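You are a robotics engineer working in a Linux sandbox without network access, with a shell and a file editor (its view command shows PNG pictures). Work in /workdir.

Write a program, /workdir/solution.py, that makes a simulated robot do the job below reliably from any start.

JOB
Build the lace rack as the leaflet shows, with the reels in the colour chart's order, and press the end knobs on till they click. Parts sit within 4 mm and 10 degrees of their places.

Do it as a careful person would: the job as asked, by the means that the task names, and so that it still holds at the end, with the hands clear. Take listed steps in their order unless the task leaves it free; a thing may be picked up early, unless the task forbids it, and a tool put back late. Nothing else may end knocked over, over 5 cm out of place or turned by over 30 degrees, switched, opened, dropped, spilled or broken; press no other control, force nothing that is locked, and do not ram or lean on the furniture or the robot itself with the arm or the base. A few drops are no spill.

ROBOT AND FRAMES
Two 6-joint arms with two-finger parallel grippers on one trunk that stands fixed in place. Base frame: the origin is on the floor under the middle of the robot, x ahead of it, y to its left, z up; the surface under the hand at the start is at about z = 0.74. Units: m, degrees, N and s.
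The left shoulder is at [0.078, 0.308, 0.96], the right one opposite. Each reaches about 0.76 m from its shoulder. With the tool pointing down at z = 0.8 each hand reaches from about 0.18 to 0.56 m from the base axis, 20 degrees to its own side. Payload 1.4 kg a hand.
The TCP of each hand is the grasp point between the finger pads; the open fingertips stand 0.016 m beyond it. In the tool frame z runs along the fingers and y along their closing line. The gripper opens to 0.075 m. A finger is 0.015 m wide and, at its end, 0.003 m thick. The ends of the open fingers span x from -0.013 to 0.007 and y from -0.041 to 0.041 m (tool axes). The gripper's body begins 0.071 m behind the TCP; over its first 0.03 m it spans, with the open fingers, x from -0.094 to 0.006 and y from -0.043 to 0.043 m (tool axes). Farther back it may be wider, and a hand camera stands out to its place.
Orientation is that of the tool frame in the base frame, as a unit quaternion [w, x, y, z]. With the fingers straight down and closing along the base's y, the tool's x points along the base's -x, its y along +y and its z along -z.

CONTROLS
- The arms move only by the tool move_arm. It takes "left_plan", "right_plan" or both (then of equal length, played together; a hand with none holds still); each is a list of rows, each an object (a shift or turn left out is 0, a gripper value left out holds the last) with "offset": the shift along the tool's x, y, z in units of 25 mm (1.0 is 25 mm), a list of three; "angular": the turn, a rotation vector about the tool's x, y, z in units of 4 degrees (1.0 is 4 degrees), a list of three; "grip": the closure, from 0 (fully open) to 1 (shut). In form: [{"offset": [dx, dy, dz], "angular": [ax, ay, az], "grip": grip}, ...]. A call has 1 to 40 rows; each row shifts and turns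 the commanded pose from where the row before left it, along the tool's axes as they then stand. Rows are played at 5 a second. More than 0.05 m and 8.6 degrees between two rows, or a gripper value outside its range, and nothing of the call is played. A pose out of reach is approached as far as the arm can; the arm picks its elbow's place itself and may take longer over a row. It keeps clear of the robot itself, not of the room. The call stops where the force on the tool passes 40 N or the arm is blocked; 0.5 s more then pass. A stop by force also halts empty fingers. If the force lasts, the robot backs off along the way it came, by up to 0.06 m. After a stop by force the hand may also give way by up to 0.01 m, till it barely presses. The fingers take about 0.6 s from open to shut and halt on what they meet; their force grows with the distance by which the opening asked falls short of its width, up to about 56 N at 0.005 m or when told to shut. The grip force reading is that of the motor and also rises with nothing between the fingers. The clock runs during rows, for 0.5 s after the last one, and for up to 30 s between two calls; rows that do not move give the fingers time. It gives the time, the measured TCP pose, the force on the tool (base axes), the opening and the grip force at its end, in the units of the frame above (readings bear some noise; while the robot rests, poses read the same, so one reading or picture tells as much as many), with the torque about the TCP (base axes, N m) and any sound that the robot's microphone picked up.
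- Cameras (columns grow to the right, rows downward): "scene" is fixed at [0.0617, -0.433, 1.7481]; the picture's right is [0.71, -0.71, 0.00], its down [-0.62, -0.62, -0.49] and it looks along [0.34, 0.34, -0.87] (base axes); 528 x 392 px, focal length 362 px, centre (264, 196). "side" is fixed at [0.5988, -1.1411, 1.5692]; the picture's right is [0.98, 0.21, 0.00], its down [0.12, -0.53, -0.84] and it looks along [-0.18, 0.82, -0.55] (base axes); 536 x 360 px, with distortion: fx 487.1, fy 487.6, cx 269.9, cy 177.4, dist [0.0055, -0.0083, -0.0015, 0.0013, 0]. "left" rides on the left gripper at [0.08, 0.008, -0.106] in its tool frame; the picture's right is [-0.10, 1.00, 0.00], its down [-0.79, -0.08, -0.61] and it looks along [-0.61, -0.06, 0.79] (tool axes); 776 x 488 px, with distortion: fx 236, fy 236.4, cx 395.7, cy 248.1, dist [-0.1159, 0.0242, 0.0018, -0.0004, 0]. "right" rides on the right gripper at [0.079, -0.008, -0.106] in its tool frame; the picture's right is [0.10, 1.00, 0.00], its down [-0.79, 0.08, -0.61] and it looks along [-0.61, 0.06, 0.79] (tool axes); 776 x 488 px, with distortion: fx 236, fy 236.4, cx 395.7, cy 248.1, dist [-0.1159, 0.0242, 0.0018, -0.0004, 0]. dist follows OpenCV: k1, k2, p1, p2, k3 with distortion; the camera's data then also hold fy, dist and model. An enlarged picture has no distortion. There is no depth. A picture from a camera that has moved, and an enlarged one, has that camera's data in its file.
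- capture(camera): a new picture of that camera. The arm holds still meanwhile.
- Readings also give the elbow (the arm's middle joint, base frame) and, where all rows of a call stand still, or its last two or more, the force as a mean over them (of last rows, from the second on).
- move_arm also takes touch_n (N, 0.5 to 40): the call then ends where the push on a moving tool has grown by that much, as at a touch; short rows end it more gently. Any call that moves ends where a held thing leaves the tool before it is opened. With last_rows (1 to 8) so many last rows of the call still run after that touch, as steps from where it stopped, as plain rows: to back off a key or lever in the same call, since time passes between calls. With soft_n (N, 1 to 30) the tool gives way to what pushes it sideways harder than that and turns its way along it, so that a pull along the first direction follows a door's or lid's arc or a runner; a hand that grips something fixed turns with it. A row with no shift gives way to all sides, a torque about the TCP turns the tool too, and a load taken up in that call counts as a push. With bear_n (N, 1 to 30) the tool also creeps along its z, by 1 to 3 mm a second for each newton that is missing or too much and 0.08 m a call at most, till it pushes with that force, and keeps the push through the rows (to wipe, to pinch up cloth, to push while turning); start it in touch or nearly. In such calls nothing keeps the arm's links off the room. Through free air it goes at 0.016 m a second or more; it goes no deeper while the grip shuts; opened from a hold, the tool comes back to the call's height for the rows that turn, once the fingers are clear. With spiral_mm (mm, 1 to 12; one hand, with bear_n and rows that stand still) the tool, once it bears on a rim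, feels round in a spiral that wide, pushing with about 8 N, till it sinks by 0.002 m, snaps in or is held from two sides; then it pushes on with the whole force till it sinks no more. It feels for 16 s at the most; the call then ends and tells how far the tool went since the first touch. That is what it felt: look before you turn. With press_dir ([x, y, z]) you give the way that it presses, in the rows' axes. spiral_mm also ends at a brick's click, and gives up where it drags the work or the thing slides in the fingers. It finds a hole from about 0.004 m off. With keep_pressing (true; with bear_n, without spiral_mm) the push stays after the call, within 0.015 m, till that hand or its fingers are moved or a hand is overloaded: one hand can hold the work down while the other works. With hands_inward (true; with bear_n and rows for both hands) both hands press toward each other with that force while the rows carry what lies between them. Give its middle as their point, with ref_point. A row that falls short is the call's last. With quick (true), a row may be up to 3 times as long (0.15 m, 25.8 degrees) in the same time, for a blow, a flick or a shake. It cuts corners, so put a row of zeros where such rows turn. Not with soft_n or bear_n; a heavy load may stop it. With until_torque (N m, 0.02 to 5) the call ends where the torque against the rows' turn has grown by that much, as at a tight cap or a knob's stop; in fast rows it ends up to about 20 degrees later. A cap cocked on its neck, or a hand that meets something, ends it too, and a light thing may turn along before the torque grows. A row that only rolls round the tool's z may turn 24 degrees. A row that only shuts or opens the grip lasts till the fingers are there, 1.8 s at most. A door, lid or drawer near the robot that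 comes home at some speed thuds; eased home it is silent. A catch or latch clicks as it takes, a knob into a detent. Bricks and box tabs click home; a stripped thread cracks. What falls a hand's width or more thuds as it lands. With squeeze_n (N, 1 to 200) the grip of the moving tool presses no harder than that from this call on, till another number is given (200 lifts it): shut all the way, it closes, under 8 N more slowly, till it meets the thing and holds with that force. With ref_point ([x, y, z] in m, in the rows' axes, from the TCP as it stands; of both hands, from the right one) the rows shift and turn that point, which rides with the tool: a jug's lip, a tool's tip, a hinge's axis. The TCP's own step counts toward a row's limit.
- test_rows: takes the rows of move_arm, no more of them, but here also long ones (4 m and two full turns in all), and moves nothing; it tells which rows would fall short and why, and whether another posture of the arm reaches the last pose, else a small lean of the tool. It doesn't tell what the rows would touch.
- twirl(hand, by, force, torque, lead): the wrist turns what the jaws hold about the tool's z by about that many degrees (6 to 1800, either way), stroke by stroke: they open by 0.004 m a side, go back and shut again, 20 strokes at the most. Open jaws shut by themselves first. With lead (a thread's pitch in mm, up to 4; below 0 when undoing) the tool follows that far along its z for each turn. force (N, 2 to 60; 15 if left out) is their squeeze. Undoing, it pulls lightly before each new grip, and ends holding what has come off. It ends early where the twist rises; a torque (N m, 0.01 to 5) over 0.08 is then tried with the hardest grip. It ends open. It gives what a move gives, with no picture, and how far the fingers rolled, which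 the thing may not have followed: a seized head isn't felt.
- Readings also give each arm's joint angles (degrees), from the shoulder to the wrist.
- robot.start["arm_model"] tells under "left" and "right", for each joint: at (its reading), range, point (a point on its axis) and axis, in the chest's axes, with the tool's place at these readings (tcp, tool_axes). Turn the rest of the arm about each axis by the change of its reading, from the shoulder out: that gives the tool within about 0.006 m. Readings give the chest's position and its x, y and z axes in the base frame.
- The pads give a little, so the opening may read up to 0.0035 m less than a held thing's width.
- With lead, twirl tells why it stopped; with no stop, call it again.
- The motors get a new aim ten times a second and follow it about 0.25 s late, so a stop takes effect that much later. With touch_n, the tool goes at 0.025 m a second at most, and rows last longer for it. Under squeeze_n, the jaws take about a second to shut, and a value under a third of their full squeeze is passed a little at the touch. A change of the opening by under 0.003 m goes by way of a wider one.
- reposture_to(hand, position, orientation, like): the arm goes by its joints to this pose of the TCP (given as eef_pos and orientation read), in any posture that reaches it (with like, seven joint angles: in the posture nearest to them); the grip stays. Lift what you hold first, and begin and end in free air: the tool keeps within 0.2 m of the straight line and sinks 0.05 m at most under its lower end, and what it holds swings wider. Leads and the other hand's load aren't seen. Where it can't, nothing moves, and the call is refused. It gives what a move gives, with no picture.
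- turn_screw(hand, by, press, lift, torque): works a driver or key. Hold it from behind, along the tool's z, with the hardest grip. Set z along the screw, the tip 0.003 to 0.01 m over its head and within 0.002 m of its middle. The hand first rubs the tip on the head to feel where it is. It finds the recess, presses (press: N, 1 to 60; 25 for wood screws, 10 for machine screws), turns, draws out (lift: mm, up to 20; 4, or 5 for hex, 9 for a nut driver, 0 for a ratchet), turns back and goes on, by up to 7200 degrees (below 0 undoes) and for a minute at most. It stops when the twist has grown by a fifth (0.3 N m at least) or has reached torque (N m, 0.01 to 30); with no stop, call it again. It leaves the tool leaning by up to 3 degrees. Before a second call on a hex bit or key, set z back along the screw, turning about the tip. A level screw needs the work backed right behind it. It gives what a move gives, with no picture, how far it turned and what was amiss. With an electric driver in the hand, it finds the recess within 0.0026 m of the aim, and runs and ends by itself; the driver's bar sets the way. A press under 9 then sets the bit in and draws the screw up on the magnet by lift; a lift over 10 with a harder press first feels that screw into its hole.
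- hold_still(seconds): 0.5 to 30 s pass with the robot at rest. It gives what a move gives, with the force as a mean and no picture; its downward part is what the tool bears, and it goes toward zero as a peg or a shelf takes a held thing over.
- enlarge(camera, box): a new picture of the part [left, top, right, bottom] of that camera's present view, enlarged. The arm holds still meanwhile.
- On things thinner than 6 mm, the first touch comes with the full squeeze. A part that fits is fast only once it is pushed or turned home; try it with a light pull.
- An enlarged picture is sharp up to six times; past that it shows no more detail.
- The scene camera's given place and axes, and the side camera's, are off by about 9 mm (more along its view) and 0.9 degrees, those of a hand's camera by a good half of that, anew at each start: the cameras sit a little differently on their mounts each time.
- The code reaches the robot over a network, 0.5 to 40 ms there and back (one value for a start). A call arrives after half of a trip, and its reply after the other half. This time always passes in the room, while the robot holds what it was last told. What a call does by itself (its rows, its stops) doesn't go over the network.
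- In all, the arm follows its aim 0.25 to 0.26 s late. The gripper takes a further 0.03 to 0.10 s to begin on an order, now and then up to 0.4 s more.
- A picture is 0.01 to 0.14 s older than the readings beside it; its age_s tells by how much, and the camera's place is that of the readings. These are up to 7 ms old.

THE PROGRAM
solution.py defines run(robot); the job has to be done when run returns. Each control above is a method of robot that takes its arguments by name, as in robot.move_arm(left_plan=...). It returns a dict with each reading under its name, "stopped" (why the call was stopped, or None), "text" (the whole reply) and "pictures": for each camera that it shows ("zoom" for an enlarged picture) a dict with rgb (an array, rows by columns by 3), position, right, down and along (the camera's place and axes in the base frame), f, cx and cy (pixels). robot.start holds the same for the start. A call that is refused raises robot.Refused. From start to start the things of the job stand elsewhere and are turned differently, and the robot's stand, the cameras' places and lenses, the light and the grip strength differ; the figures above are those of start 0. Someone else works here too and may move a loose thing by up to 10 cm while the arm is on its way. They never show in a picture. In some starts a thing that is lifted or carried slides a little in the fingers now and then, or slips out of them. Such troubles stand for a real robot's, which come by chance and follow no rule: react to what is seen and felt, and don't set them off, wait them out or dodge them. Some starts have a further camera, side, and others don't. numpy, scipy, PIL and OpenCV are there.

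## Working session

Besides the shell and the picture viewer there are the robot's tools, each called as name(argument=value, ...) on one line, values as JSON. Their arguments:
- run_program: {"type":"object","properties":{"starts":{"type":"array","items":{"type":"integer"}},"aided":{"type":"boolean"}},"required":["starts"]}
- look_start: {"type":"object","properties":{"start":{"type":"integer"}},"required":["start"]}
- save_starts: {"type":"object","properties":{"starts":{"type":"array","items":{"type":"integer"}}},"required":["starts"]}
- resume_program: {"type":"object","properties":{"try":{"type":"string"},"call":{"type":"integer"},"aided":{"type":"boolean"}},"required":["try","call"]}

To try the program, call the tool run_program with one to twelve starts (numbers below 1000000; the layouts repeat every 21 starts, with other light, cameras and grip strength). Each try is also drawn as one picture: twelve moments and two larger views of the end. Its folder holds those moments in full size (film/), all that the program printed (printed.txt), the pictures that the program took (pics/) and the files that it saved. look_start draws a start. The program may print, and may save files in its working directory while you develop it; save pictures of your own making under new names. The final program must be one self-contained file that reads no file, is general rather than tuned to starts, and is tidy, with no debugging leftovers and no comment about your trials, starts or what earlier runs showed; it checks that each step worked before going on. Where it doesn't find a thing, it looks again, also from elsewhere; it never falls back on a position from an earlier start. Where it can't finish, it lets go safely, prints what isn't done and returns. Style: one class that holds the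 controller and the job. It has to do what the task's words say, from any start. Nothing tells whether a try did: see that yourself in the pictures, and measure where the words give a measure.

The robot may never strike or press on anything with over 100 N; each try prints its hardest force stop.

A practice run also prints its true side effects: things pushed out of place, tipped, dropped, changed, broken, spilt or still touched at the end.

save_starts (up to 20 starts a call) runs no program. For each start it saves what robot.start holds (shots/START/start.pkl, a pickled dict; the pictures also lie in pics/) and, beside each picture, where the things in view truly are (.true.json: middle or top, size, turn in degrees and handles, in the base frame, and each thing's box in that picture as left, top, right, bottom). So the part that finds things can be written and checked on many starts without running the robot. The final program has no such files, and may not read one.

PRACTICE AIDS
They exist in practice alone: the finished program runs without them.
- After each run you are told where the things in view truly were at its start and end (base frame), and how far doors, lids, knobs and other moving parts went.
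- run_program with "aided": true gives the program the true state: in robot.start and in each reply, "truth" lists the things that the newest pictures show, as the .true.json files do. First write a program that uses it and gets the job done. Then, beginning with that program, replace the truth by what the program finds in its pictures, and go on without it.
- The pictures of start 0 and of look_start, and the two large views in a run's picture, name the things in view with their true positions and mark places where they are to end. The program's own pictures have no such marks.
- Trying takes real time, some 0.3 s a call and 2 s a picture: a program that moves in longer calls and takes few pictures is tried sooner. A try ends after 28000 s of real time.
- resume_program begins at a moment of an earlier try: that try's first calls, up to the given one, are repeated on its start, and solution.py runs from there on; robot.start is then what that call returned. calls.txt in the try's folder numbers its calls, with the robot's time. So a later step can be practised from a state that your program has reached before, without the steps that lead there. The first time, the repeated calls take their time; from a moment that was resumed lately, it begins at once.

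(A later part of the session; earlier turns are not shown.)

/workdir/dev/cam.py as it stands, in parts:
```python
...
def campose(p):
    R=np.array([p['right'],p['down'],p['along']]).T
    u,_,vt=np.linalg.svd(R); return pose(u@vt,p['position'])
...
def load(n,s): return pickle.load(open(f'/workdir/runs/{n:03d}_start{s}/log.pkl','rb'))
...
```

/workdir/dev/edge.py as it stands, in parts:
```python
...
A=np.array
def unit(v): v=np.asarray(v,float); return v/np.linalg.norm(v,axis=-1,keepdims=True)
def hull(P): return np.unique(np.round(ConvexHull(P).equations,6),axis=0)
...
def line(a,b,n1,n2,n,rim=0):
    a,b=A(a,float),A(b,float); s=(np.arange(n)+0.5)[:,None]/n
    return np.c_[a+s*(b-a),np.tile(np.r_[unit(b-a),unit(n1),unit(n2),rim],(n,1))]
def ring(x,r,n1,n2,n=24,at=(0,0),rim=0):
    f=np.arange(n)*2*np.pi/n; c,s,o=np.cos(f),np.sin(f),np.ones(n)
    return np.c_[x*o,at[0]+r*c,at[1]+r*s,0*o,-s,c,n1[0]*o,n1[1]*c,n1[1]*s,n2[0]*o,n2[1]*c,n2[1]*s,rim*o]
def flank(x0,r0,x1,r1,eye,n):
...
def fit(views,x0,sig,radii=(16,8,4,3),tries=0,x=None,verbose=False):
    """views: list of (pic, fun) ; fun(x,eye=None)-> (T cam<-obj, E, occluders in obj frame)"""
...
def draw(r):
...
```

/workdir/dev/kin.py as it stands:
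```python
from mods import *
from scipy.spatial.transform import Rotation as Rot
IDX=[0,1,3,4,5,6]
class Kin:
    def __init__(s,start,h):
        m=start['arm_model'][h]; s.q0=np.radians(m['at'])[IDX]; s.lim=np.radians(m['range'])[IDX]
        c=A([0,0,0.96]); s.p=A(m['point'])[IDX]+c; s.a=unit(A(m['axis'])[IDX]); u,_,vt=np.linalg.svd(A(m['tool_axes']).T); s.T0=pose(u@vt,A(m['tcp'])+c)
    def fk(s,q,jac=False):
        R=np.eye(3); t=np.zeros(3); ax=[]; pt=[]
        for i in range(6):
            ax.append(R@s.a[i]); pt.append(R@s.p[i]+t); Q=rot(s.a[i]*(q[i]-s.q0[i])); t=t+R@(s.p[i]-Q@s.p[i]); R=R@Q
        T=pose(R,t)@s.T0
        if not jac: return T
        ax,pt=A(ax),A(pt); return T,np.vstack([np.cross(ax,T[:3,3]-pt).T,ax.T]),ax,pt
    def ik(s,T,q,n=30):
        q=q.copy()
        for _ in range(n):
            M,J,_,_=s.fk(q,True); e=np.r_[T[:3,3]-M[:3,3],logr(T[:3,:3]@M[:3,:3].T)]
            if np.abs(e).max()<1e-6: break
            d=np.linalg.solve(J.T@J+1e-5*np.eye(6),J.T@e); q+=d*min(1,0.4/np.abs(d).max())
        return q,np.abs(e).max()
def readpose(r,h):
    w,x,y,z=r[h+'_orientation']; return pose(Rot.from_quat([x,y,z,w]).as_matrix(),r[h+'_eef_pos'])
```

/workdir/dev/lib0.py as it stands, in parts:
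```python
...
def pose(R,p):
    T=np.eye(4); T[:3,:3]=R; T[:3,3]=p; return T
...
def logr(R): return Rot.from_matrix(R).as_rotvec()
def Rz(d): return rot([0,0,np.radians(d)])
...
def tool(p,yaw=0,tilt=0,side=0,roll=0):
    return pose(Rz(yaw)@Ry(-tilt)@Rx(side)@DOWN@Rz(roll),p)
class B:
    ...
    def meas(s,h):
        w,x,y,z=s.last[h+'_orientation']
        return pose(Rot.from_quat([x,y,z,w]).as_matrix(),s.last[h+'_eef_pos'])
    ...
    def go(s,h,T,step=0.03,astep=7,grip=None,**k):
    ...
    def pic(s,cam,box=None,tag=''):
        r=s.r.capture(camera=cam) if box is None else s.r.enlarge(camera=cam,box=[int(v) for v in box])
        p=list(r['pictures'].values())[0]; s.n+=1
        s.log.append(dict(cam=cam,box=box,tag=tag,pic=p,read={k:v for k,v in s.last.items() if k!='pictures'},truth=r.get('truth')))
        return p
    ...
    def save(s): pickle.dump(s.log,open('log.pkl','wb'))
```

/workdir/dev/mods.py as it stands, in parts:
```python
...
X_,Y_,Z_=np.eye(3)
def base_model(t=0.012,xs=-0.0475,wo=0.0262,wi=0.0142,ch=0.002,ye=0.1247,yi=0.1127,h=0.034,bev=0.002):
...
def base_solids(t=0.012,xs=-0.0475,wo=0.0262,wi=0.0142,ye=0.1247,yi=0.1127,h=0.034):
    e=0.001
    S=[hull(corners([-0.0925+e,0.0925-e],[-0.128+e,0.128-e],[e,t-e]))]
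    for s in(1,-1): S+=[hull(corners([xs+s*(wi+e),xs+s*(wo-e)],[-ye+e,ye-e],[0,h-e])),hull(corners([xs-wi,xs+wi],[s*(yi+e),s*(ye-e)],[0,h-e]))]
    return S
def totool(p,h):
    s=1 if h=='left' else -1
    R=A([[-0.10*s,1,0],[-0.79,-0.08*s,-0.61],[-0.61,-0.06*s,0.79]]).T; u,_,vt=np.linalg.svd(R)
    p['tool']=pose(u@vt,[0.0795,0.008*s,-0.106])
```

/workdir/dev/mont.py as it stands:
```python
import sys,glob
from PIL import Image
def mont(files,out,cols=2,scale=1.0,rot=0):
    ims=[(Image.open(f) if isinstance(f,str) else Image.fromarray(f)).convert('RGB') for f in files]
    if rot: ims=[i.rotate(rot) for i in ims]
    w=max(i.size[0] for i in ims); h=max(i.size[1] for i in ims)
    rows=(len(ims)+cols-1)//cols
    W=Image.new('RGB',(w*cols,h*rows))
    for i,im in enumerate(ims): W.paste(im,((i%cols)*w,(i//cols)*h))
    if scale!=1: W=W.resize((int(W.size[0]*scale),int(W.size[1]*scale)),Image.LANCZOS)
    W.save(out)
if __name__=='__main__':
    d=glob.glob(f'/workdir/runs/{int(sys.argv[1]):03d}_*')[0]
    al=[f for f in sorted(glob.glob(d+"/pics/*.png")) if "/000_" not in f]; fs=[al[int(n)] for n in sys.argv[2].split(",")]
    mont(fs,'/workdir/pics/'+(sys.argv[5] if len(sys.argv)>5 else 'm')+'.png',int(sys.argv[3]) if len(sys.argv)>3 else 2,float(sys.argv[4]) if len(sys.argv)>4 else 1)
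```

View /workdir/pics/m.png

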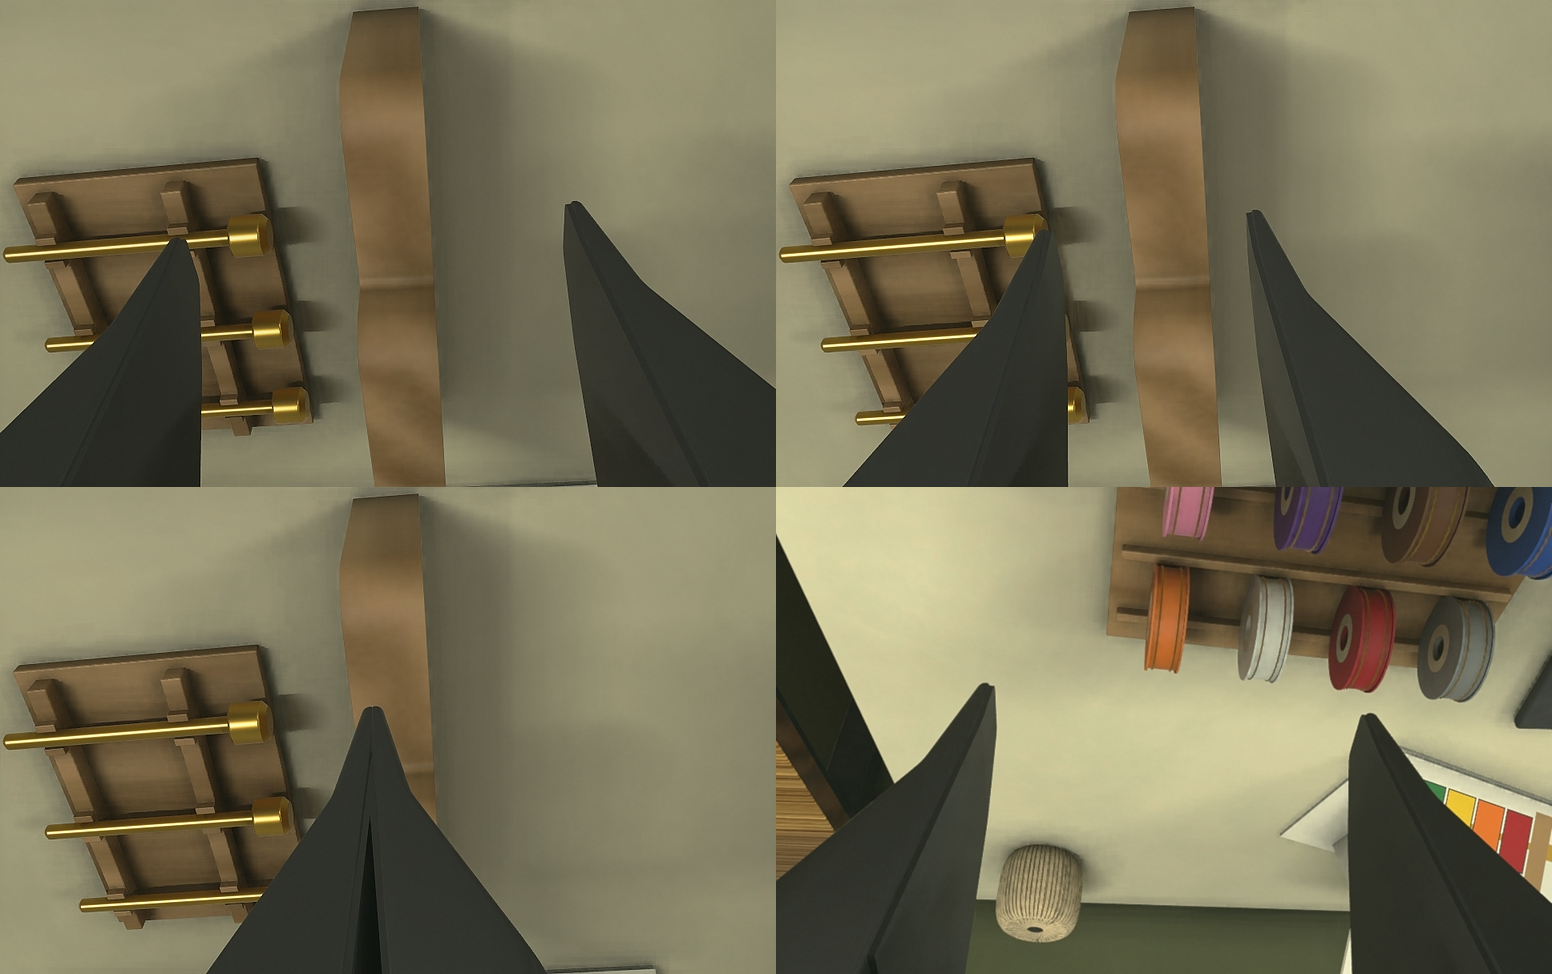

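```bash
cd /workdir/dev; cat > m10.py <<'E'
from kin import *
import mont
np.set_printoptions(suppress=True,linewidth=200)
def fing(s,w,full):
    y0,y1,z1,y2,x0,x1,x2,x3,yi,xk,x4=s; E=[]
    for k in(1,-1):
        P=lambda x,y,z:[x,k*(w/2+y),z]; n=[1,0,-1]
        E+=[line(P(0.006,0.0003,0.016),P(0.006,0.002,0.016),n,n,4),line(P(0.006,y0,0.0145),P(xk,y1,z1),n,n,12)]
        if full: E+=[line(P(xk,y1,z1),P(0.006,y2,-0.04),n,n,16)]
        if w>0.03: E+=[line(P(x0,0,0.014),P(x1,0,0.0),n,n,6),line(P(x1,0,0.0),P(x2,0,-0.015),n,n,8),line(P(x2,0,-0.015),P(x3,yi,-0.035),n,n,10)]
    return np.vstack(E)
s0=[0.003,0.009,-0.012,0.02,-0.006,-0.014,-0.025,-0.045,0.0,0.006,0]
views=[]; i=0; ns=len(s0); x0=list(s0)
for s in(2,3,19):
  for h in('left','right'):
    ls=[l for l in load(6,s) if l['tag']=='fingers' and l['cam']==h]; sg=1 if h=='left' else -1
    R=A([[-0.0978*sg,-0.7866,-0.6096],[0.9952,-0.0772*sg,-0.0600*sg],[0,-0.6124,0.7905]]); u,_,vt=np.linalg.svd(R); M=pose(u@vt,[0.0794,0.0077*sg,-0.1058])
    l=ls[2]; E=fing(s0,0.075,True)
    r=fit([(l['pic'],lambda x:inv(M@se(x)),lambda x,e:(E,[]),None)],np.zeros(6),[0.004,0.004,0.008]+[0.005]*3,radii=(50,20,10),tries=10); x0+=list(r['x'])
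    for l in ls:
        w=l['read'][h+'_grip_width']; w=0.075 if w>0.07 else w
        views.append((l['pic'],lambda x,i=i,M=M:inv(M@se(x[ns+6*i:ns+6+6*i])),lambda x,e,w=w:(fing(x[:ns],w,w>0.07),[]),list(range(ns))+list(range(ns+6*i,ns+6+6*i))))
    i+=1
r=fit(views,s0+[0]*36,[0.003]*4+[0.006]*4+[0.002,0.003,0.001]+([0.004,0.004,0.008]+[0.006]*3)*6,x=x0,radii=(30,20,12,8,6,4,4,3))
print((r['x'][:ns]*1e3).round(2),r['frac'],r['rms']); m=r['x'][ns:].reshape(6,6); print(np.c_[m[:,:3]*1e3,np.degrees(m[:,3:])].round(1))
ims=draw(r); mont.mont([ims[i] for i in(2,4,8,17)],'/workdir/pics/m.png',2,0.8)
E
python3 m10.py
```

```text
[  2.     6.36 -10.59  18.93 -12.17 -23.   -32.24 -44.26   0.68   6.18   0.  ] 0.7851083883129123 0.48974439787433577
[[ 1.7 -1.  -3.9  0.1  0.5  0.4]
 [-2.6  1.7 -8.9  0.3 -0.   0.5]
 [-1.5  2.2  1.1  0.1  0.  -0.3]
 [ 2.8 -2.9 -2.4  0.3  0.1  0.3]
 [-6.4 -1.5 -2.8 -0.1 -0.   0.1]
 [ 0.8 -0.  13.5 -0.4 -0.1 -0. ]]
```

View /workdir/pics/m.png

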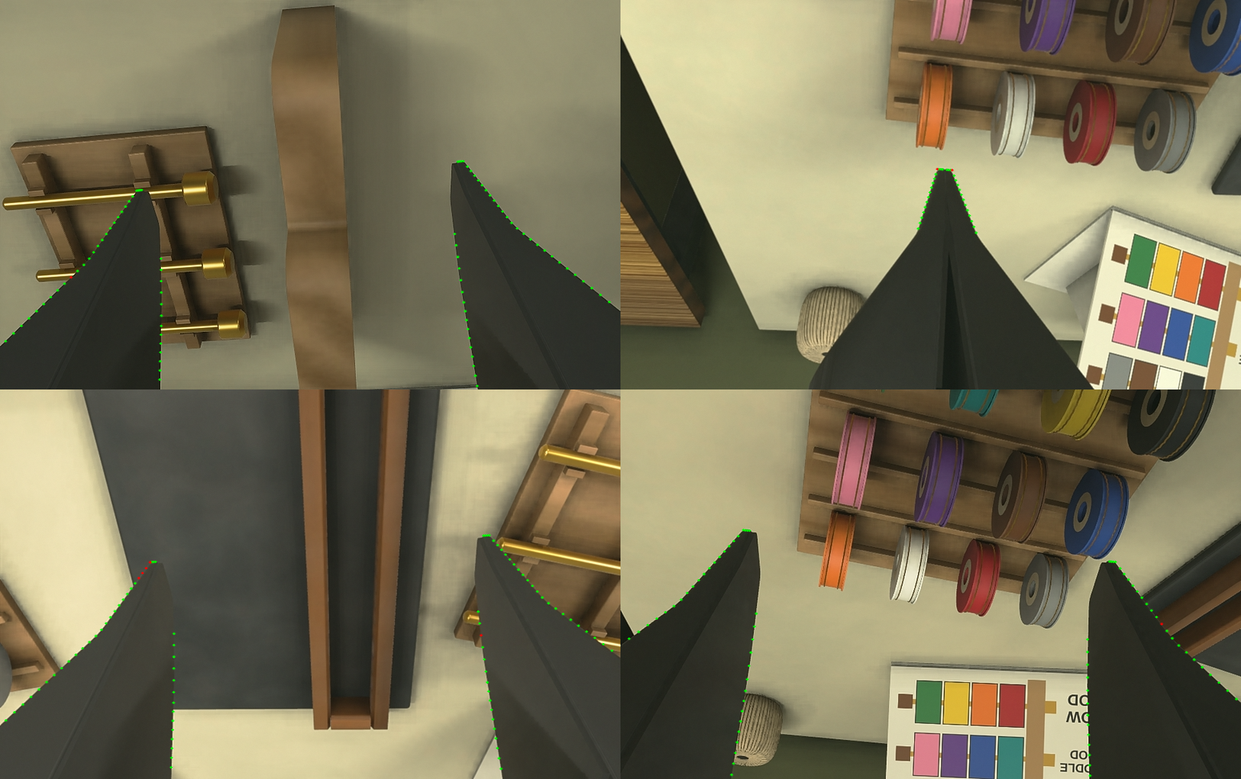

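```bash
cd /workdir/dev
cat > m11.py <<'E'
from kin import *
import mont
np.set_printoptions(suppress=True,linewidth=200)
L=load(5,3)
def place(T0,x): return T0@se(x)
# rod: x from head end(-) to tip(+), origin at middle
def rod(s,eye):
    r,hl,dome,ch,hr=s; a=-0.0655; h=a+hl; b=0.0655
    return np.vstack([flank(h+0.002,r,b-ch,r,eye,30),flank(a+dome,hr,h,hr,eye,6),ring(h,hr,(1,0),(0,1),32),ring(a+dome,hr,(-1,0.3),(0,1),32,rim=1),ring(b,r-ch,(1,0),(1,1),16,rim=1),ring(b-ch,r,(0,1),(1,1),16,rim=1),ring(h,r,(1,0),(1,0),12)])
s0=[0.004,0.015,0.002,0.001,0.010]
p=L[10]['pic']; C=campose(p); C=C@se([-0.0019,-0.0048,0.0048,0.0005,-0.0079,-0.066])
def ray(p,uv):
    d=cv2.undistortPoints(A(uv,float).reshape(-1,1,2),K(p),D(p)).reshape(-1,2); return unit(np.c_[d,np.ones(len(d))])
def onplane(p,C,uv,z): d=ray(p,uv)@C[:3,:3].T; return C[:3,3]+d*((z-C[2,3])/d[:,2])[:,None]
views=[];x0=list(s0);sig=[0.0005,0.002,0.002,0.0005,1e-5]
for i,(tip,head) in enumerate([((182,8),(613,117)),((206,214),(529,279)),((221,330),(482,373))]):
    a,b=onplane(p,C,[head,tip],0.765); print(np.linalg.norm(a-b)); u=unit(b-a); T=inv(C)@pose(A([u,np.cross(Z_,u),Z_]).T,(a+b)/2)
    views.append((p,lambda x,T=T,i=i:T@se(x[5+6*i:11+6*i]),lambda x,e:(rod(x[:5],e),[hull(np.vstack([ring(xx,0.0095,(1,0),(1,0),12)[:,:3] for xx in(-0.063,-0.052)])),hull(np.vstack([ring(xx,0.0037,(1,0),(1,0),12)[:,:3] for xx in(-0.063,0.064)]))]),None)); x0+=[0]*6; sig+=[0.005]*3+[1e-4,0.03,0.03]
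r=fit(views,x0,sig,radii=(10,8,6,4,4,3,3)); print('rod',(r['x'][:5]*1e3).round(2),(r['sd'][:5]*1e3).round(2),r['frac'],r['rms']); ims=draw(r)
def reel(s,eye):
    rb,rh,t,fl,rl=s; E=[]
    for k in(1,-1): E+=[ring(k*t,0.028,(k,0),(0,1),64),ring(k*t,rh,(k,0),(k,0),32),ring(k*t,rb,(k,0),(k,0),24),ring(k*(t-fl),0.028,(-k,0),(0,1),64,rim=1)]
    return np.vstack(E+[flank(-t+0.003,rl,t-0.003,rl,eye,5)])
s0=[0.006,0.012,0.009,0.0015,0.026]
p=L[20]['pic']; C=campose(p); views=[];x0=list(s0);sig=[0.001,0.002,0.0005,0.0005,0.001]
for i,uv in enumerate([(1346-776,1095-976),(1133-776,1229-976),(1014-776,1302-976)]):
    c=onplane(p,C,[uv],0.776)[0]; T=inv(C)@pose(Rz(-79),c)@se([-0.009,0,0,0,0,0])
    E=reel(s0,inv(T)[:3,3]); S=[hull(np.vstack([ring(xx,0.026,(1,0),(1,0),16)[:,:3] for xx in(-0.0085,0.0085)]))]
    r=fit([(p,lambda x:T@se(x),lambda x,e:(E,S),None)],np.zeros(6),[0.005]*3+[1e-4,0.05,0.05],radii=(14,8,5,3),tries=10); T=T@se(r['x'])
    views.append((p,lambda x,T=T,i=i:T@se(x[5+6*i:11+6*i]),lambda x,e:(reel(x[:5],e),S),None)); x0+=[0]*6; sig+=[0.005]*3+[1e-4,0.03,0.03]
r=fit(views,x0,sig,radii=(8,6,4,4,3,3)); print('reel',(r['x'][:5]*1e3).round(2),(r['sd'][:5]*1e3).round(2),r['frac'],r['rms']); ims+=draw(r)
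mont.mont(ims,'/workdir/pics/m.png',2)
E
python3 m11.py
```

```text
0.12333490997996875
0.1224075931591747
0.12172363586048066
rod [ 3.54 13.91  1.28  0.93 10.  ] [0.04 0.75 0.85 0.45 0.01] 0.6430446194225722 0.5293591833259603
reel [ 6.84 13.05  8.22  1.38 26.79] [0.08 0.07 0.06 0.1  0.1 ] 0.9336734693877551 0.35995323693876224
```

View /workdir/pics/m.png

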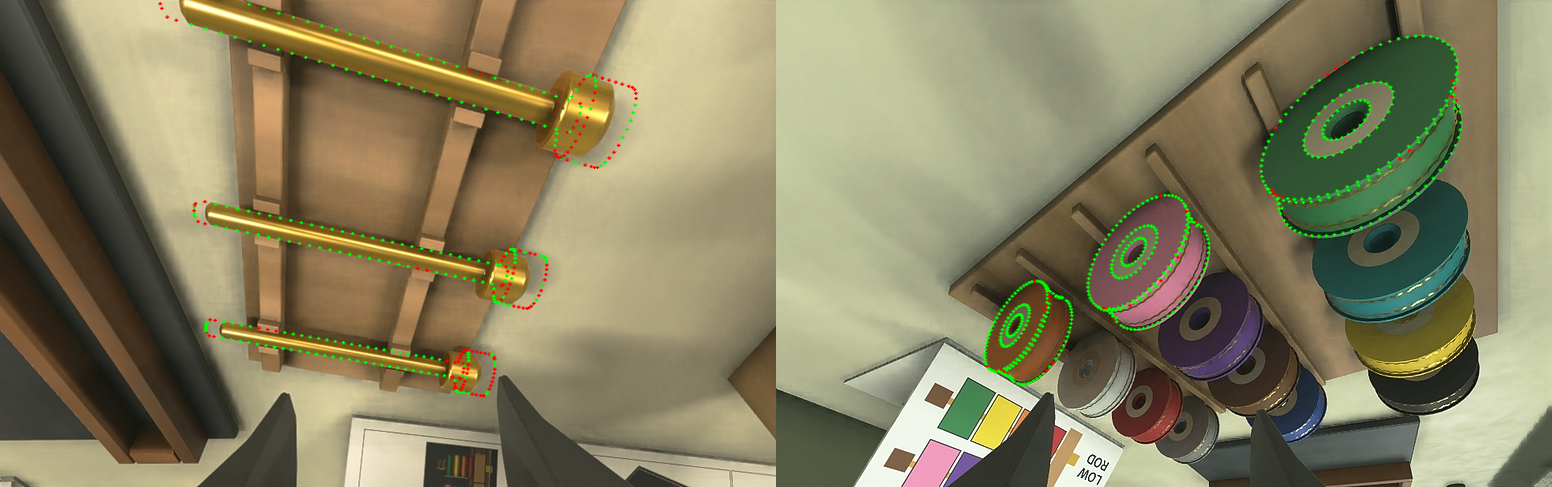

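```bash
cd /workdir/dev; python3 - <<'E'
s=open('m11.py').read()
s=s.replace("C=C@se([-0.0019,-0.0048,0.0048,0.0005,-0.0079,-0.066])","C=C@inv(se([-0.0019,-0.0048,0.0048,0.0005,-0.0079,0.066]))").replace("u=unit(b-a); T=","k=0.130/np.linalg.norm(a-b); a,b=[C[:3,3]+k*(v-C[:3,3]) for v in(a,b)]; u=unit(b-a); T=")
s=s[:s.index('def reel')]+'''
L7=load(7,3)
ims+=[cv2.resize(L7[15]['pic']['rgb'][0:244,150:538],None,fx=2,fy=2),cv2.resize(L7[2]['pic']['rgb'],None,fx=1.3,fy=1.3)[:487,:776],cv2.resize(cv2.imread('../runs/002_start0/pics/006_zoom.png')[230:310,0:128,::-1],None,fx=6,fy=6,interpolation=cv2.INTER_CUBIC)]
mont.mont(ims,'/workdir/pics/m.png',2)
'''
open('m12.py','w').write(s)
E
python3 m12.py
```

```text
0.13433999427370988
0.13326515018656532
0.1324680661376733
rod [ 3.86 14.75  1.52  1.2  10.  ] [0.04 0.66 0.75 0.38 0.01] 0.8036649214659686 0.526075381859304
```

View /workdir/pics/m.png

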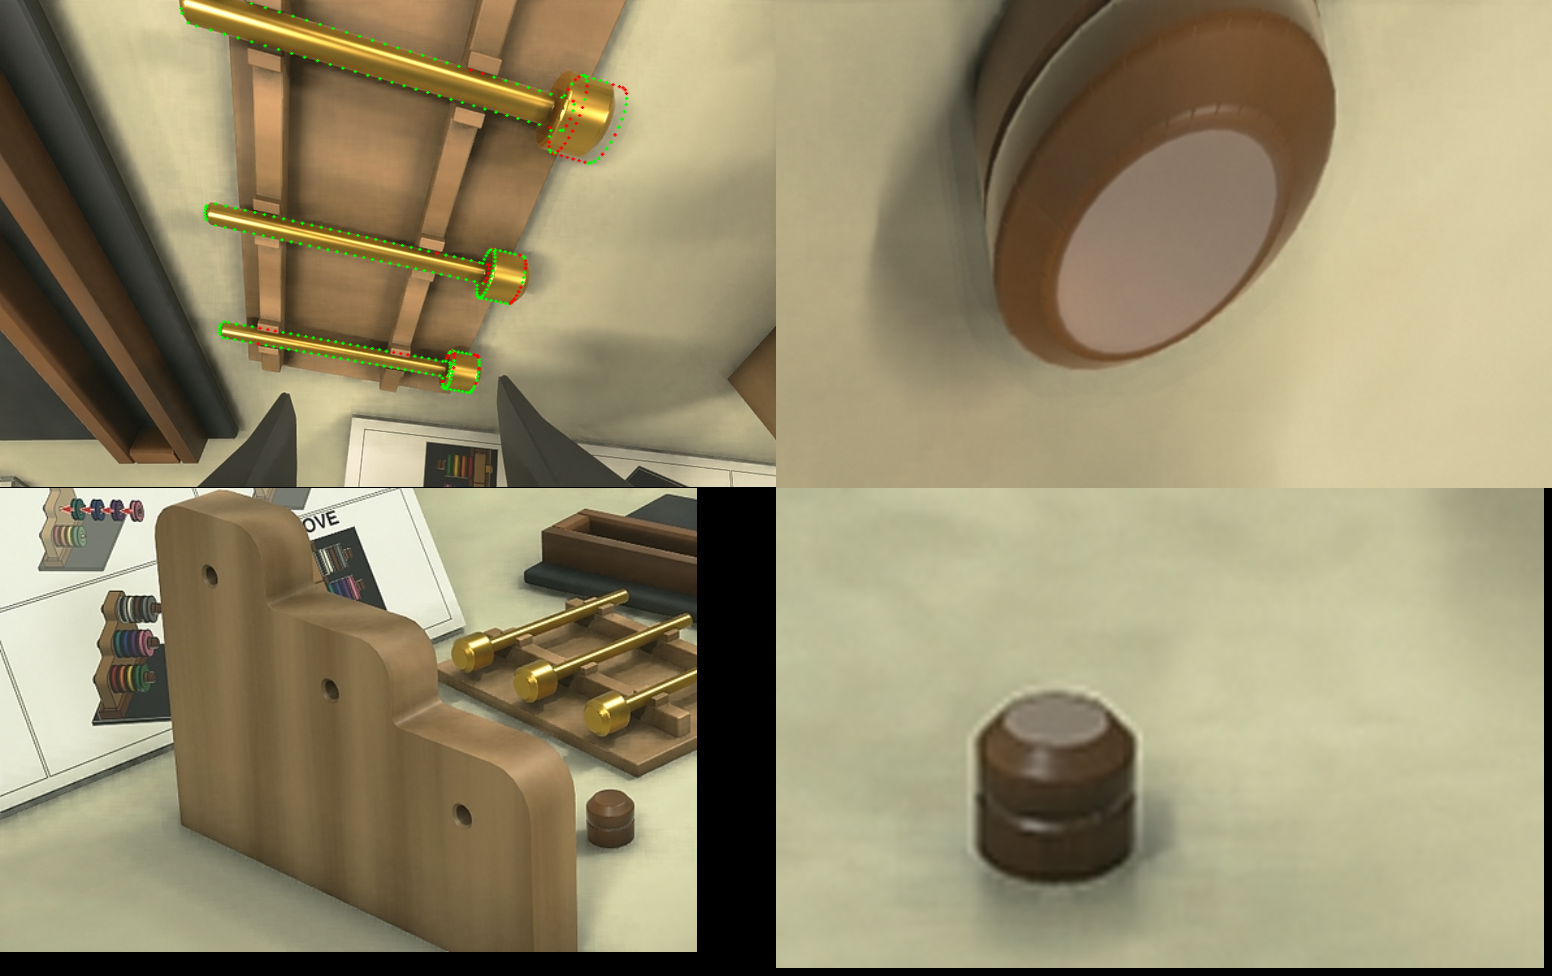

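```bash
cd /workdir/dev
cat > m13.py <<'E'
from kin import *
np.set_printoptions(suppress=True,linewidth=200)
for s in (0,7):
  st=pickle.load(open(f'../shots/{s}/start.pkl','rb'))
  for h in('left','right'):
    k=Kin(st,h); T,J,ax,pt=k.fk(np.radians([0,0,90,90,90,0]),True)
    print(h,pt.round(4).tolist(),ax.round(3).tolist(),T[:3].round(4).tolist(), (inv(readpose(st,h))@campose(st['pictures'][h]))[:3].round(4).tolist())
E
python3 m13.py
```

```text
left [[0.06, 0.3, 0.9191], [0.08, 0.3, 0.96], [0.08, 0.3, 1.224], [0.3249, 0.3, 1.284], [0.3645, 0.3, 1.21], [0.325, 0.3, 1.1747]] [[0.0, 0.0, -1.0], [-0.0, 1.0, 0.0], [-0.0, 1.0, -0.0], [-0.0, 1.0, 0.0], [1.0, 0.0, -0.0], [0.0, 0.0, 1.0]] [[-1.0, -0.0001, -0.0, 0.281], [-0.0001, 1.0, 0.0, 0.3], [0.0, 0.0, -1.0, 1.0437]] [[-0.0975, -0.7856, -0.611, 0.0797], [0.9952, -0.0764, -0.0606, 0.0079], [0.0009, -0.614, 0.7893, -0.1054]]
right [[0.06, -0.3, 0.9191], [0.08, -0.3, 0.96], [0.08, -0.3, 1.224], [0.325, -0.3, 1.284], [0.3645, -0.3, 1.21], [0.325, -0.3, 1.1747]] [[0.0, 0.0, 1.0], [0.0, 1.0, 0.0], [0.0, 1.0, 0.0], [0.0, 1.0, -0.0], [-1.0, 0.0, 0.0], [-0.0, -0.0, -1.0]] [[-1.0, -0.0, -0.0001, 0.281], [-0.0, 1.0, -0.0, -0.3], [0.0001, -0.0, -1.0, 1.0437]] [[0.0975, -0.7864, -0.6099, 0.0789], [0.9952, 0.0776, 0.059, -0.0075], [0.0009, -0.6128, 0.7902, -0.1061]]
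left [[0.06, 0.3, 0.9191], [0.08, 0.3, 0.96], [0.08, 0.3, 1.224], [0.3251, 0.2999, 1.284], [0.3645, 0.3, 1.21], [0.325, 0.2999, 1.1747]] [[0.0, 0.0, -1.0], [0.0, 1.0, 0.0], [0.0, 1.0, -0.0], [0.0, 1.0, -0.0], [1.0, -0.0, 0.0], [-0.0, -0.0, 1.0]] [[-1.0, 0.0001, 0.0001, 0.281], [0.0001, 1.0, 0.0, 0.3], [-0.0001, 0.0, -1.0, 1.0437]] [[-0.0985, -0.7883, -0.6073, 0.0795], [0.9951, -0.0783, -0.0597, 0.0081], [-0.0005, -0.6102, 0.7922, -0.1056]]
right [[0.06, -0.3, 0.9191], [0.08, -0.3, 0.96], [0.08, -0.3, 1.224], [0.325, -0.2999, 1.284], [0.3645, -0.3, 1.21], [0.325, -0.3, 1.1747]] [[0.0, 0.0, 1.0], [-0.0, 1.0, 0.0], [-0.0, 1.0, -0.0], [-0.0, 1.0, 0.0], [-1.0, -0.0, 0.0], [0.0, 0.0, -1.0]] [[-1.0, -0.0002, 0.0, 0.281], [-0.0002, 1.0, 0.0001, -0.3], [-0.0, 0.0001, -1.0, 1.0437]] [[0.0967, -0.7884, -0.6075, 0.0802], [0.9953, 0.0765, 0.0591, -0.0072], [-0.0001, -0.6104, 0.7921, -0.1056]]
```

```bash
cd /workdir/dev; cat > kin2.py <<'E'
from mods import *
SIDE={'left':1,'right':-1}
LIM=np.radians([[-140,140],[-88,118],[2,175],[-88,88],[-88,88],[-118,118]])
def fk(h,q):
    R=np.eye(3); p=A([0.06,0.3*SIDE[h],0.96])
    for ax,a,d in zip((2,1,1,1,0,2),q,((0.02,0,0),(0,0,0.264),(-0.06,0,0.245),(0,0,0.074),(0,0,0.1663),(0.044,0,0))):
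        v=np.zeros(3); v[ax]=a; R=R@cv2.Rodrigues(v)[0]; p=p+R@d
    return pose(R,p)
def ik(h,T):
    R=T[:3,:3]; w=T[:3,3]-R@[0.044,0,0.1663]-[0.06,0.3*SIDE[h],0.96]; az=np.arctan2(w[1],w[0]); Q=Rz(-np.degrees(az))@R
    pitch=np.arctan2(-Q[0,2],-Q[2,2])+np.pi; yaw=-np.arcsin(np.clip(Q[1,2],-1,1)); roll=np.arctan2(Q[1,0],Q[1,1])
    r=np.hypot(w[0],w[1])-0.02-0.074*np.sin(pitch); z=w[2]-0.074*np.cos(pitch); l=np.hypot(0.06,0.245)
    c=(r*r+z*z-0.264**2-l*l)/(2*0.264*l)
    if abs(c)>1: return None
    b=np.arccos(c); q2=np.arctan2(r,z)-np.arctan2(l*np.sin(b),0.264+l*c); q3=b+np.arctan2(0.06,0.245)
    return A([az,q2,q3,pitch-q2-q3,yaw,roll])
E
cat > ../solution.py <<'E'
import sys; sys.path.insert(0,'/workdir/dev')
from kin2 import *
from lib0 import *
def run(robot):
    b=B(robot); h='left'; rec=[]
    def path(qs,still=0):
        rows=[]
        for q in qs:
            T=fk(h,q); d=inv(b.cmd[h])@T; rows.append({'offset':list(d[:3,3]/0.025),'angular':list(np.degrees(logr(d[:3,:3]))/4)}); b.cmd[h]=T
        b.last=robot.move_arm(**{h+'_plan':rows+[{'offset':[0,0,0]}]*still})
    def note(tag,q,pic=False):
        m=ik(h,b.meas(h)); rec.append((tag,q,m,b.last[h+'_joint angles'],b.last[h+'_force']))
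        if pic: b.pic(h,[200,10,590,255],tag)
    c=robot.start['truth'][0]['centre']
    T=tool([c[0]+0.0,c[1]+0.03,0.92],-20,20); b.go(h,T); q0=ik(h,T); rng=np.random.default_rng(0)
    S=np.radians([1.2,2,2,2,2,2])
    for sg in(1,-1,1,-1):
        for k in range(4):
            q=q0+(np.radians(rng.normal(0,0.2,6)) if k else 0)
            path([q-sg*S,q-sg*S,q-sg*S*2/3,q-sg*S/3,q],2); note(f'ap{sg}',q,k==0)
    for sg in(1,-1):
        for k in range(4):
            q=q0+np.radians(rng.normal(0,0.2,6))
            path([q-sg*S,q-sg*S,q],2); note(f'jump{sg}',q)
    for sg in(1,-1):
        for k in range(4):
            q=q0+np.radians(rng.normal(0,0.2,6))
            path([q-sg*S,q-sg*S]+[q-sg*S*f for f in np.linspace(0.9,0,10)],2); note(f'slow{sg}',q)
    for k in range(8):
        q=q0+np.radians(rng.normal(0,0.2,6))
        path([q+S*0.9*(-1)**i*f for i,f in enumerate(np.linspace(1,0,12))],2); note('dither',q,k<3)
    b.save(); pickle.dump(rec,open('rec.pkl','wb')); pickle.dump(robot.start,open('start.pkl','wb'))
E
cat > m14.py <<'E'
from kin2 import *
import sys
np.set_printoptions(suppress=True,linewidth=200)
E0=base_model(); S0=base_solids()
for s in (3,12):
    rec=pickle.load(open(f'../runs/008_start{s}/rec.pkl','rb'))
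    for tag in dict.fromkeys(r[0] for r in rec):
        e=np.degrees([r[2]-r[1] for r in rec if r[0]==tag]); p=A([fk('left',r[2])[:3,3]-fk('left',r[1])[:3,3] for r in rec if r[0]==tag])*1e3
        print(s,tag,e.mean(0).round(2),e.std(0).round(2),'mm',p.mean(0).round(1),p.std(0).round(1))
    st=pickle.load(open(f'../runs/008_start{s}/start.pkl','rb')); tr=st['truth'][0]; Tw=pose(Rz(tr['yaw']),tr['centre'][:2]+[0.74]); x=None
    for l in load(8,s):
        p=l['pic']; totool(p,'left'); C=campose(p)
        r=fit([(p,lambda x:inv(C@se(x))@Tw,lambda x,e:(E0,S0),None)],np.zeros(6),[0.01]*3+[0.05]*3,x=x,radii=(50,20,10,5,3) if x is None else (10,5,3),tries=10); x=r['x']
        P=se(x)@[0,0,0.14,1]; print('  ',l['tag'],(P[:3]*1e3).round(1),np.degrees(x[3:]).round(2),round(r['frac'],2))
E
```

```text
(no output)
```

run_program(starts=[3,12], aided=true)

```text
start 3: the program crashed; ended at 72 s after 38 calls; force stops 0; side effects: none; picture: runs/008_start3/film.png
truly, at the start (base frame, m): rack base middle [0.43, 0.093, 0.757], turned -91.0 degrees; stepped upright middle [0.413, 0.52, 0.824], turned -96.0 degrees; brass rod middle [0.372, 0.302, 0.764], turned -15.0 degrees; lace reel middle [0.502, -0.168, 0.776], turned 0.0 degrees; lace reel middle [0.523, -0.276, 0.776], turned 0.0 degrees; lace reel middle [0.325, -0.201, 0.776], turned 0.0 degrees; lace reel middle [0.346, -0.309, 0.776], turned 0.0 degrees; brass rod middle [0.427, 0.288, 0.764], turned 166.0 degrees; lace reel middle [0.336, -0.255, 0.776], turned 0.0 degrees; lace reel middle [0.404, -0.131, 0.776], turned 0.0 degrees; lace reel middle [0.424, -0.239, 0.776], turned 0.0 degrees; lace reel middle [0.434, -0.293, 0.776], turned 0.0 degrees; brass rod middle [0.479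, 0.274, 0.764], turned -15.0 degrees; lace reel middle [0.315, -0.147, 0.776], turned 0.0 degrees; lace reel middle [0.513, -0.222, 0.776], turned 0.0 degrees; lace reel middle [0.414, -0.185, 0.776], turned 0.0 degrees
truly, at the end (base frame, m): rack base middle [0.43, 0.093, 0.757], turned -91.0 degrees; stepped upright middle [0.413, 0.52, 0.824], turned -96.0 degrees; brass rod middle [0.372, 0.302, 0.764], turned -15.0 degrees; lace reel middle [0.502, -0.168, 0.776], turned 0.0 degrees; lace reel middle [0.523, -0.276, 0.776], turned 0.0 degrees; lace reel middle [0.325, -0.201, 0.776], turned 0.0 degrees; lace reel middle [0.346, -0.309, 0.776], turned 0.0 degrees; brass rod middle [0.427, 0.288, 0.764], turned 166.0 degrees; lace reel middle [0.336, -0.255, 0.776], turned 0.0 degrees; lace reel middle [0.404, -0.131, 0.776], turned 0.0 degrees; lace reel middle [0.424, -0.239, 0.776], turned 0.0 degrees; lace reel middle [0.434, -0.293, 0.776], turned 0.0 degrees; brass rod middle [0.479, 0.274, 0.764], turned -15.0 degrees; lace reel middle [0.315, -0.147, 0.776], turned 0.0 degrees; lace reel middle [0.513, -0.222, 0.776], turned 0.0 degrees; lace reel middle [0.414, -0.185, 0.776], turned 0.0 degrees
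Traceback (most recent call last):
  File "solution.py", line 31, in run
    path([q+S*0.9*(-1)**i*f for i,f in enumerate(np.linspace(1,0,12))],2); note('dither',q,k<3)
    ~~~~^^^^^^^^^^^^^^^^^^^^^^^^^^^^^^^^^^^^^^^^^^^^^^^^^^^^^^^^^^^^^^^^^
  File "solution.py", line 10, in path
    b.last=robot.move_arm(**{h+'_plan':rows+[{'offset':[0,0,0]}]*still})
           ~~~~~~~~~~~~~~^^^^^^^^^^^^^^^^^^^^^^^^^^^^^^^^^^^^^^^^^^^^^^^
Refused: row 2 steps farther than a row can; nothing moved

start 12: the program crashed; ended at 72 s after 38 calls; force stops 0; side effects: none; picture: runs/008_start12/film.png
truly, at the start (base frame, m): rack base middle [0.537, 0.052, 0.757], turned 5.0 degrees; stepped upright middle [0.488, 0.554, 0.824], turned -70.0 degrees; brass rod middle [0.583, 0.363, 0.764], turned 8.0 degrees; lace reel middle [0.575, -0.213, 0.776], turned 90.0 degrees; lace reel middle [0.612, -0.317, 0.776], turned 90.0 degrees; lace reel middle [0.405, -0.274, 0.776], turned 90.0 degrees; lace reel middle [0.443, -0.378, 0.776], turned 90.0 degrees; brass rod middle [0.639, 0.371, 0.764], turned -172.0 degrees; lace reel middle [0.424, -0.326, 0.776], turned 90.0 degrees; lace reel middle [0.472, -0.192, 0.776], turned 90.0 degrees; lace reel middle [0.509, -0.296, 0.776], turned 90.0 degrees; lace reel middle [0.527, -0.347, 0.776], turned 90.0 degrees; brass rod middle [0.692, 0.378, 0.764], turned 8.0 degrees; lace reel middle [0.387, -0.223, 0.776], turned 90.0 degrees; lace reel middle [0.593, -0.265, 0.776], turned 90.0 degrees; lace reel middle [0.49, -0.244, 0.776], turned 90.0 degrees
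truly, at the end (base frame, m): rack base middle [0.537, 0.052, 0.757], turned 5.0 degrees; stepped upright middle [0.488, 0.554, 0.824], turned -70.0 degrees; brass rod middle [0.583, 0.363, 0.764], turned 8.0 degrees; lace reel middle [0.575, -0.213, 0.776], turned 90.0 degrees; lace reel middle [0.612, -0.317, 0.776], turned 90.0 degrees; lace reel middle [0.405, -0.274, 0.776], turned 90.0 degrees; lace reel middle [0.443, -0.378, 0.776], turned 90.0 degrees; brass rod middle [0.639, 0.371, 0.764], turned -172.0 degrees; lace reel middle [0.424, -0.326, 0.776], turned 90.0 degrees; lace reel middle [0.472, -0.192, 0.776], turned 90.0 degrees; lace reel middle [0.509, -0.296, 0.776], turned 90.0 degrees; lace reel middle [0.527, -0.347, 0.776], turned 90.0 degrees; brass rod middle [0.692, 0.378, 0.764], turned 8.0 degrees; lace reel middle [0.387, -0.223, 0.776], turned 90.0 degrees; lace reel middle [0.593, -0.265, 0.776], turned 90.0 degrees; lace reel middle [0.49, -0.244, 0.776], turned 90.0 degrees
Traceback (most recent call last):
  File "solution.py", line 31, in run
    path([q+S*0.9*(-1)**i*f for i,f in enumerate(np.linspace(1,0,12))],2); note('dither',q,k<3)
    ~~~~^^^^^^^^^^^^^^^^^^^^^^^^^^^^^^^^^^^^^^^^^^^^^^^^^^^^^^^^^^^^^^^^^
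  File "solution.py", line 10, in path
    b.last=robot.move_arm(**{h+'_plan':rows+[{'offset':[0,0,0]}]*still})
           ~~~~~~~~~~~~~~^^^^^^^^^^^^^^^^^^^^^^^^^^^^^^^^^^^^^^^^^^^^^^^
Refused: row 2 steps farther than a row can; nothing moved
```

```bash
cd /workdir/dev; python3 m14.py
```

```text
Traceback (most recent call last):
  File "/workdir/dev/m14.py", line 6, in <module>
    rec=pickle.load(open(f'../runs/008_start{s}/rec.pkl','rb'))
                    ~~~~^^^^^^^^^^^^^^^^^^^^^^^^^^^^^^^^^^^^^^
FileNotFoundError: [Errno 2] No such file or directory: '../runs/008_start3/rec.pkl'
```

```bash
cd /workdir; sed -i 's/path(\[q+S\*0.9\*(-1)/path([q+np.radians([0.9,1.6,-1.8,1.2,1.2,-1.2])*(-1)/' solution.py; sed -i 's/008_/009_/g; s/load(8/load(9/' dev/m14.py
```

```text
(no output)
```

run_program(starts=[3,12], aided=true)

```text
start 3: the program ran to its end; ended at 99 s after 48 calls; force stops 0; side effects: none; picture: runs/009_start3/film.png
truly, at the start (base frame, m): rack base middle [0.43, 0.093, 0.757], turned -91.0 degrees; stepped upright middle [0.413, 0.52, 0.824], turned -96.0 degrees; brass rod middle [0.372, 0.302, 0.764], turned -15.0 degrees; lace reel middle [0.502, -0.168, 0.776], turned 0.0 degrees; lace reel middle [0.523, -0.276, 0.776], turned 0.0 degrees; lace reel middle [0.325, -0.201, 0.776], turned 0.0 degrees; lace reel middle [0.346, -0.309, 0.776], turned 0.0 degrees; brass rod middle [0.427, 0.288, 0.764], turned 166.0 degrees; lace reel middle [0.336, -0.255, 0.776], turned 0.0 degrees; lace reel middle [0.404, -0.131, 0.776], turned 0.0 degrees; lace reel middle [0.424, -0.239, 0.776], turned 0.0 degrees; lace reel middle [0.434, -0.293, 0.776], turned 0.0 degrees; brass rod middle [0.479, 0.274, 0.764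], turned -15.0 degrees; lace reel middle [0.315, -0.147, 0.776], turned 0.0 degrees; lace reel middle [0.513, -0.222, 0.776], turned 0.0 degrees; lace reel middle [0.414, -0.185, 0.776], turned 0.0 degrees
truly, at the end (base frame, m): rack base middle [0.43, 0.093, 0.757], turned -91.0 degrees; stepped upright middle [0.413, 0.52, 0.824], turned -96.0 degrees; brass rod middle [0.372, 0.302, 0.764], turned -15.0 degrees; lace reel middle [0.502, -0.168, 0.776], turned 0.0 degrees; lace reel middle [0.523, -0.276, 0.776], turned 0.0 degrees; lace reel middle [0.325, -0.201, 0.776], turned 0.0 degrees; lace reel middle [0.346, -0.309, 0.776], turned 0.0 degrees; brass rod middle [0.427, 0.288, 0.764], turned 166.0 degrees; lace reel middle [0.336, -0.255, 0.776], turned 0.0 degrees; lace reel middle [0.404, -0.131, 0.776], turned 0.0 degrees; lace reel middle [0.424, -0.239, 0.776], turned 0.0 degrees; lace reel middle [0.434, -0.293, 0.776], turned 0.0 degrees; brass rod middle [0.479, 0.274, 0.764], turned -15.0 degrees; lace reel middle [0.315, -0.147, 0.776], turned 0.0 degrees; lace reel middle [0.513, -0.222, 0.776], turned 0.0 degrees; lace reel middle [0.414, -0.185, 0.776], turned 0.0 degrees

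start 12: the program ran to its end; ended at 99 s after 48 calls; force stops 0; side effects: none; picture: runs/009_start12/film.png
truly, at the start (base frame, m): rack base middle [0.537, 0.052, 0.757], turned 5.0 degrees; stepped upright middle [0.488, 0.554, 0.824], turned -70.0 degrees; brass rod middle [0.583, 0.363, 0.764], turned 8.0 degrees; lace reel middle [0.575, -0.213, 0.776], turned 90.0 degrees; lace reel middle [0.612, -0.317, 0.776], turned 90.0 degrees; lace reel middle [0.405, -0.274, 0.776], turned 90.0 degrees; lace reel middle [0.443, -0.378, 0.776], turned 90.0 degrees; brass rod middle [0.639, 0.371, 0.764], turned -172.0 degrees; lace reel middle [0.424, -0.326, 0.776], turned 90.0 degrees; lace reel middle [0.472, -0.192, 0.776], turned 90.0 degrees; lace reel middle [0.509, -0.296, 0.776], turned 90.0 degrees; lace reel middle [0.527, -0.347, 0.776], turned 90.0 degrees; brass rod middle [0.692, 0.378, 0.764], turned 8.0 degrees; lace reel middle [0.387, -0.223, 0.776], turned 90.0 degrees; lace reel middle [0.593, -0.265, 0.776], turned 90.0 degrees; lace reel middle [0.49, -0.244, 0.776], turned 90.0 degrees
truly, at the end (base frame, m): rack base middle [0.537, 0.052, 0.757], turned 5.0 degrees; stepped upright middle [0.488, 0.554, 0.824], turned -70.0 degrees; brass rod middle [0.583, 0.363, 0.764], turned 8.0 degrees; lace reel middle [0.575, -0.213, 0.776], turned 90.0 degrees; lace reel middle [0.612, -0.317, 0.776], turned 90.0 degrees; lace reel middle [0.405, -0.274, 0.776], turned 90.0 degrees; lace reel middle [0.443, -0.378, 0.776], turned 90.0 degrees; brass rod middle [0.639, 0.371, 0.764], turned -172.0 degrees; lace reel middle [0.424, -0.326, 0.776], turned 90.0 degrees; lace reel middle [0.472, -0.192, 0.776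], turned 90.0 degrees; lace reel middle [0.509, -0.296, 0.776], turned 90.0 degrees; lace reel middle [0.527, -0.347, 0.776], turned 90.0 degrees; brass rod middle [0.692, 0.378, 0.764], turned 8.0 degrees; lace reel middle [0.387, -0.223, 0.776], turned 90.0 degrees; lace reel middle [0.593, -0.265, 0.776], turned 90.0 degrees; lace reel middle [0.49, -0.244, 0.776], turned 90.0 degrees
```

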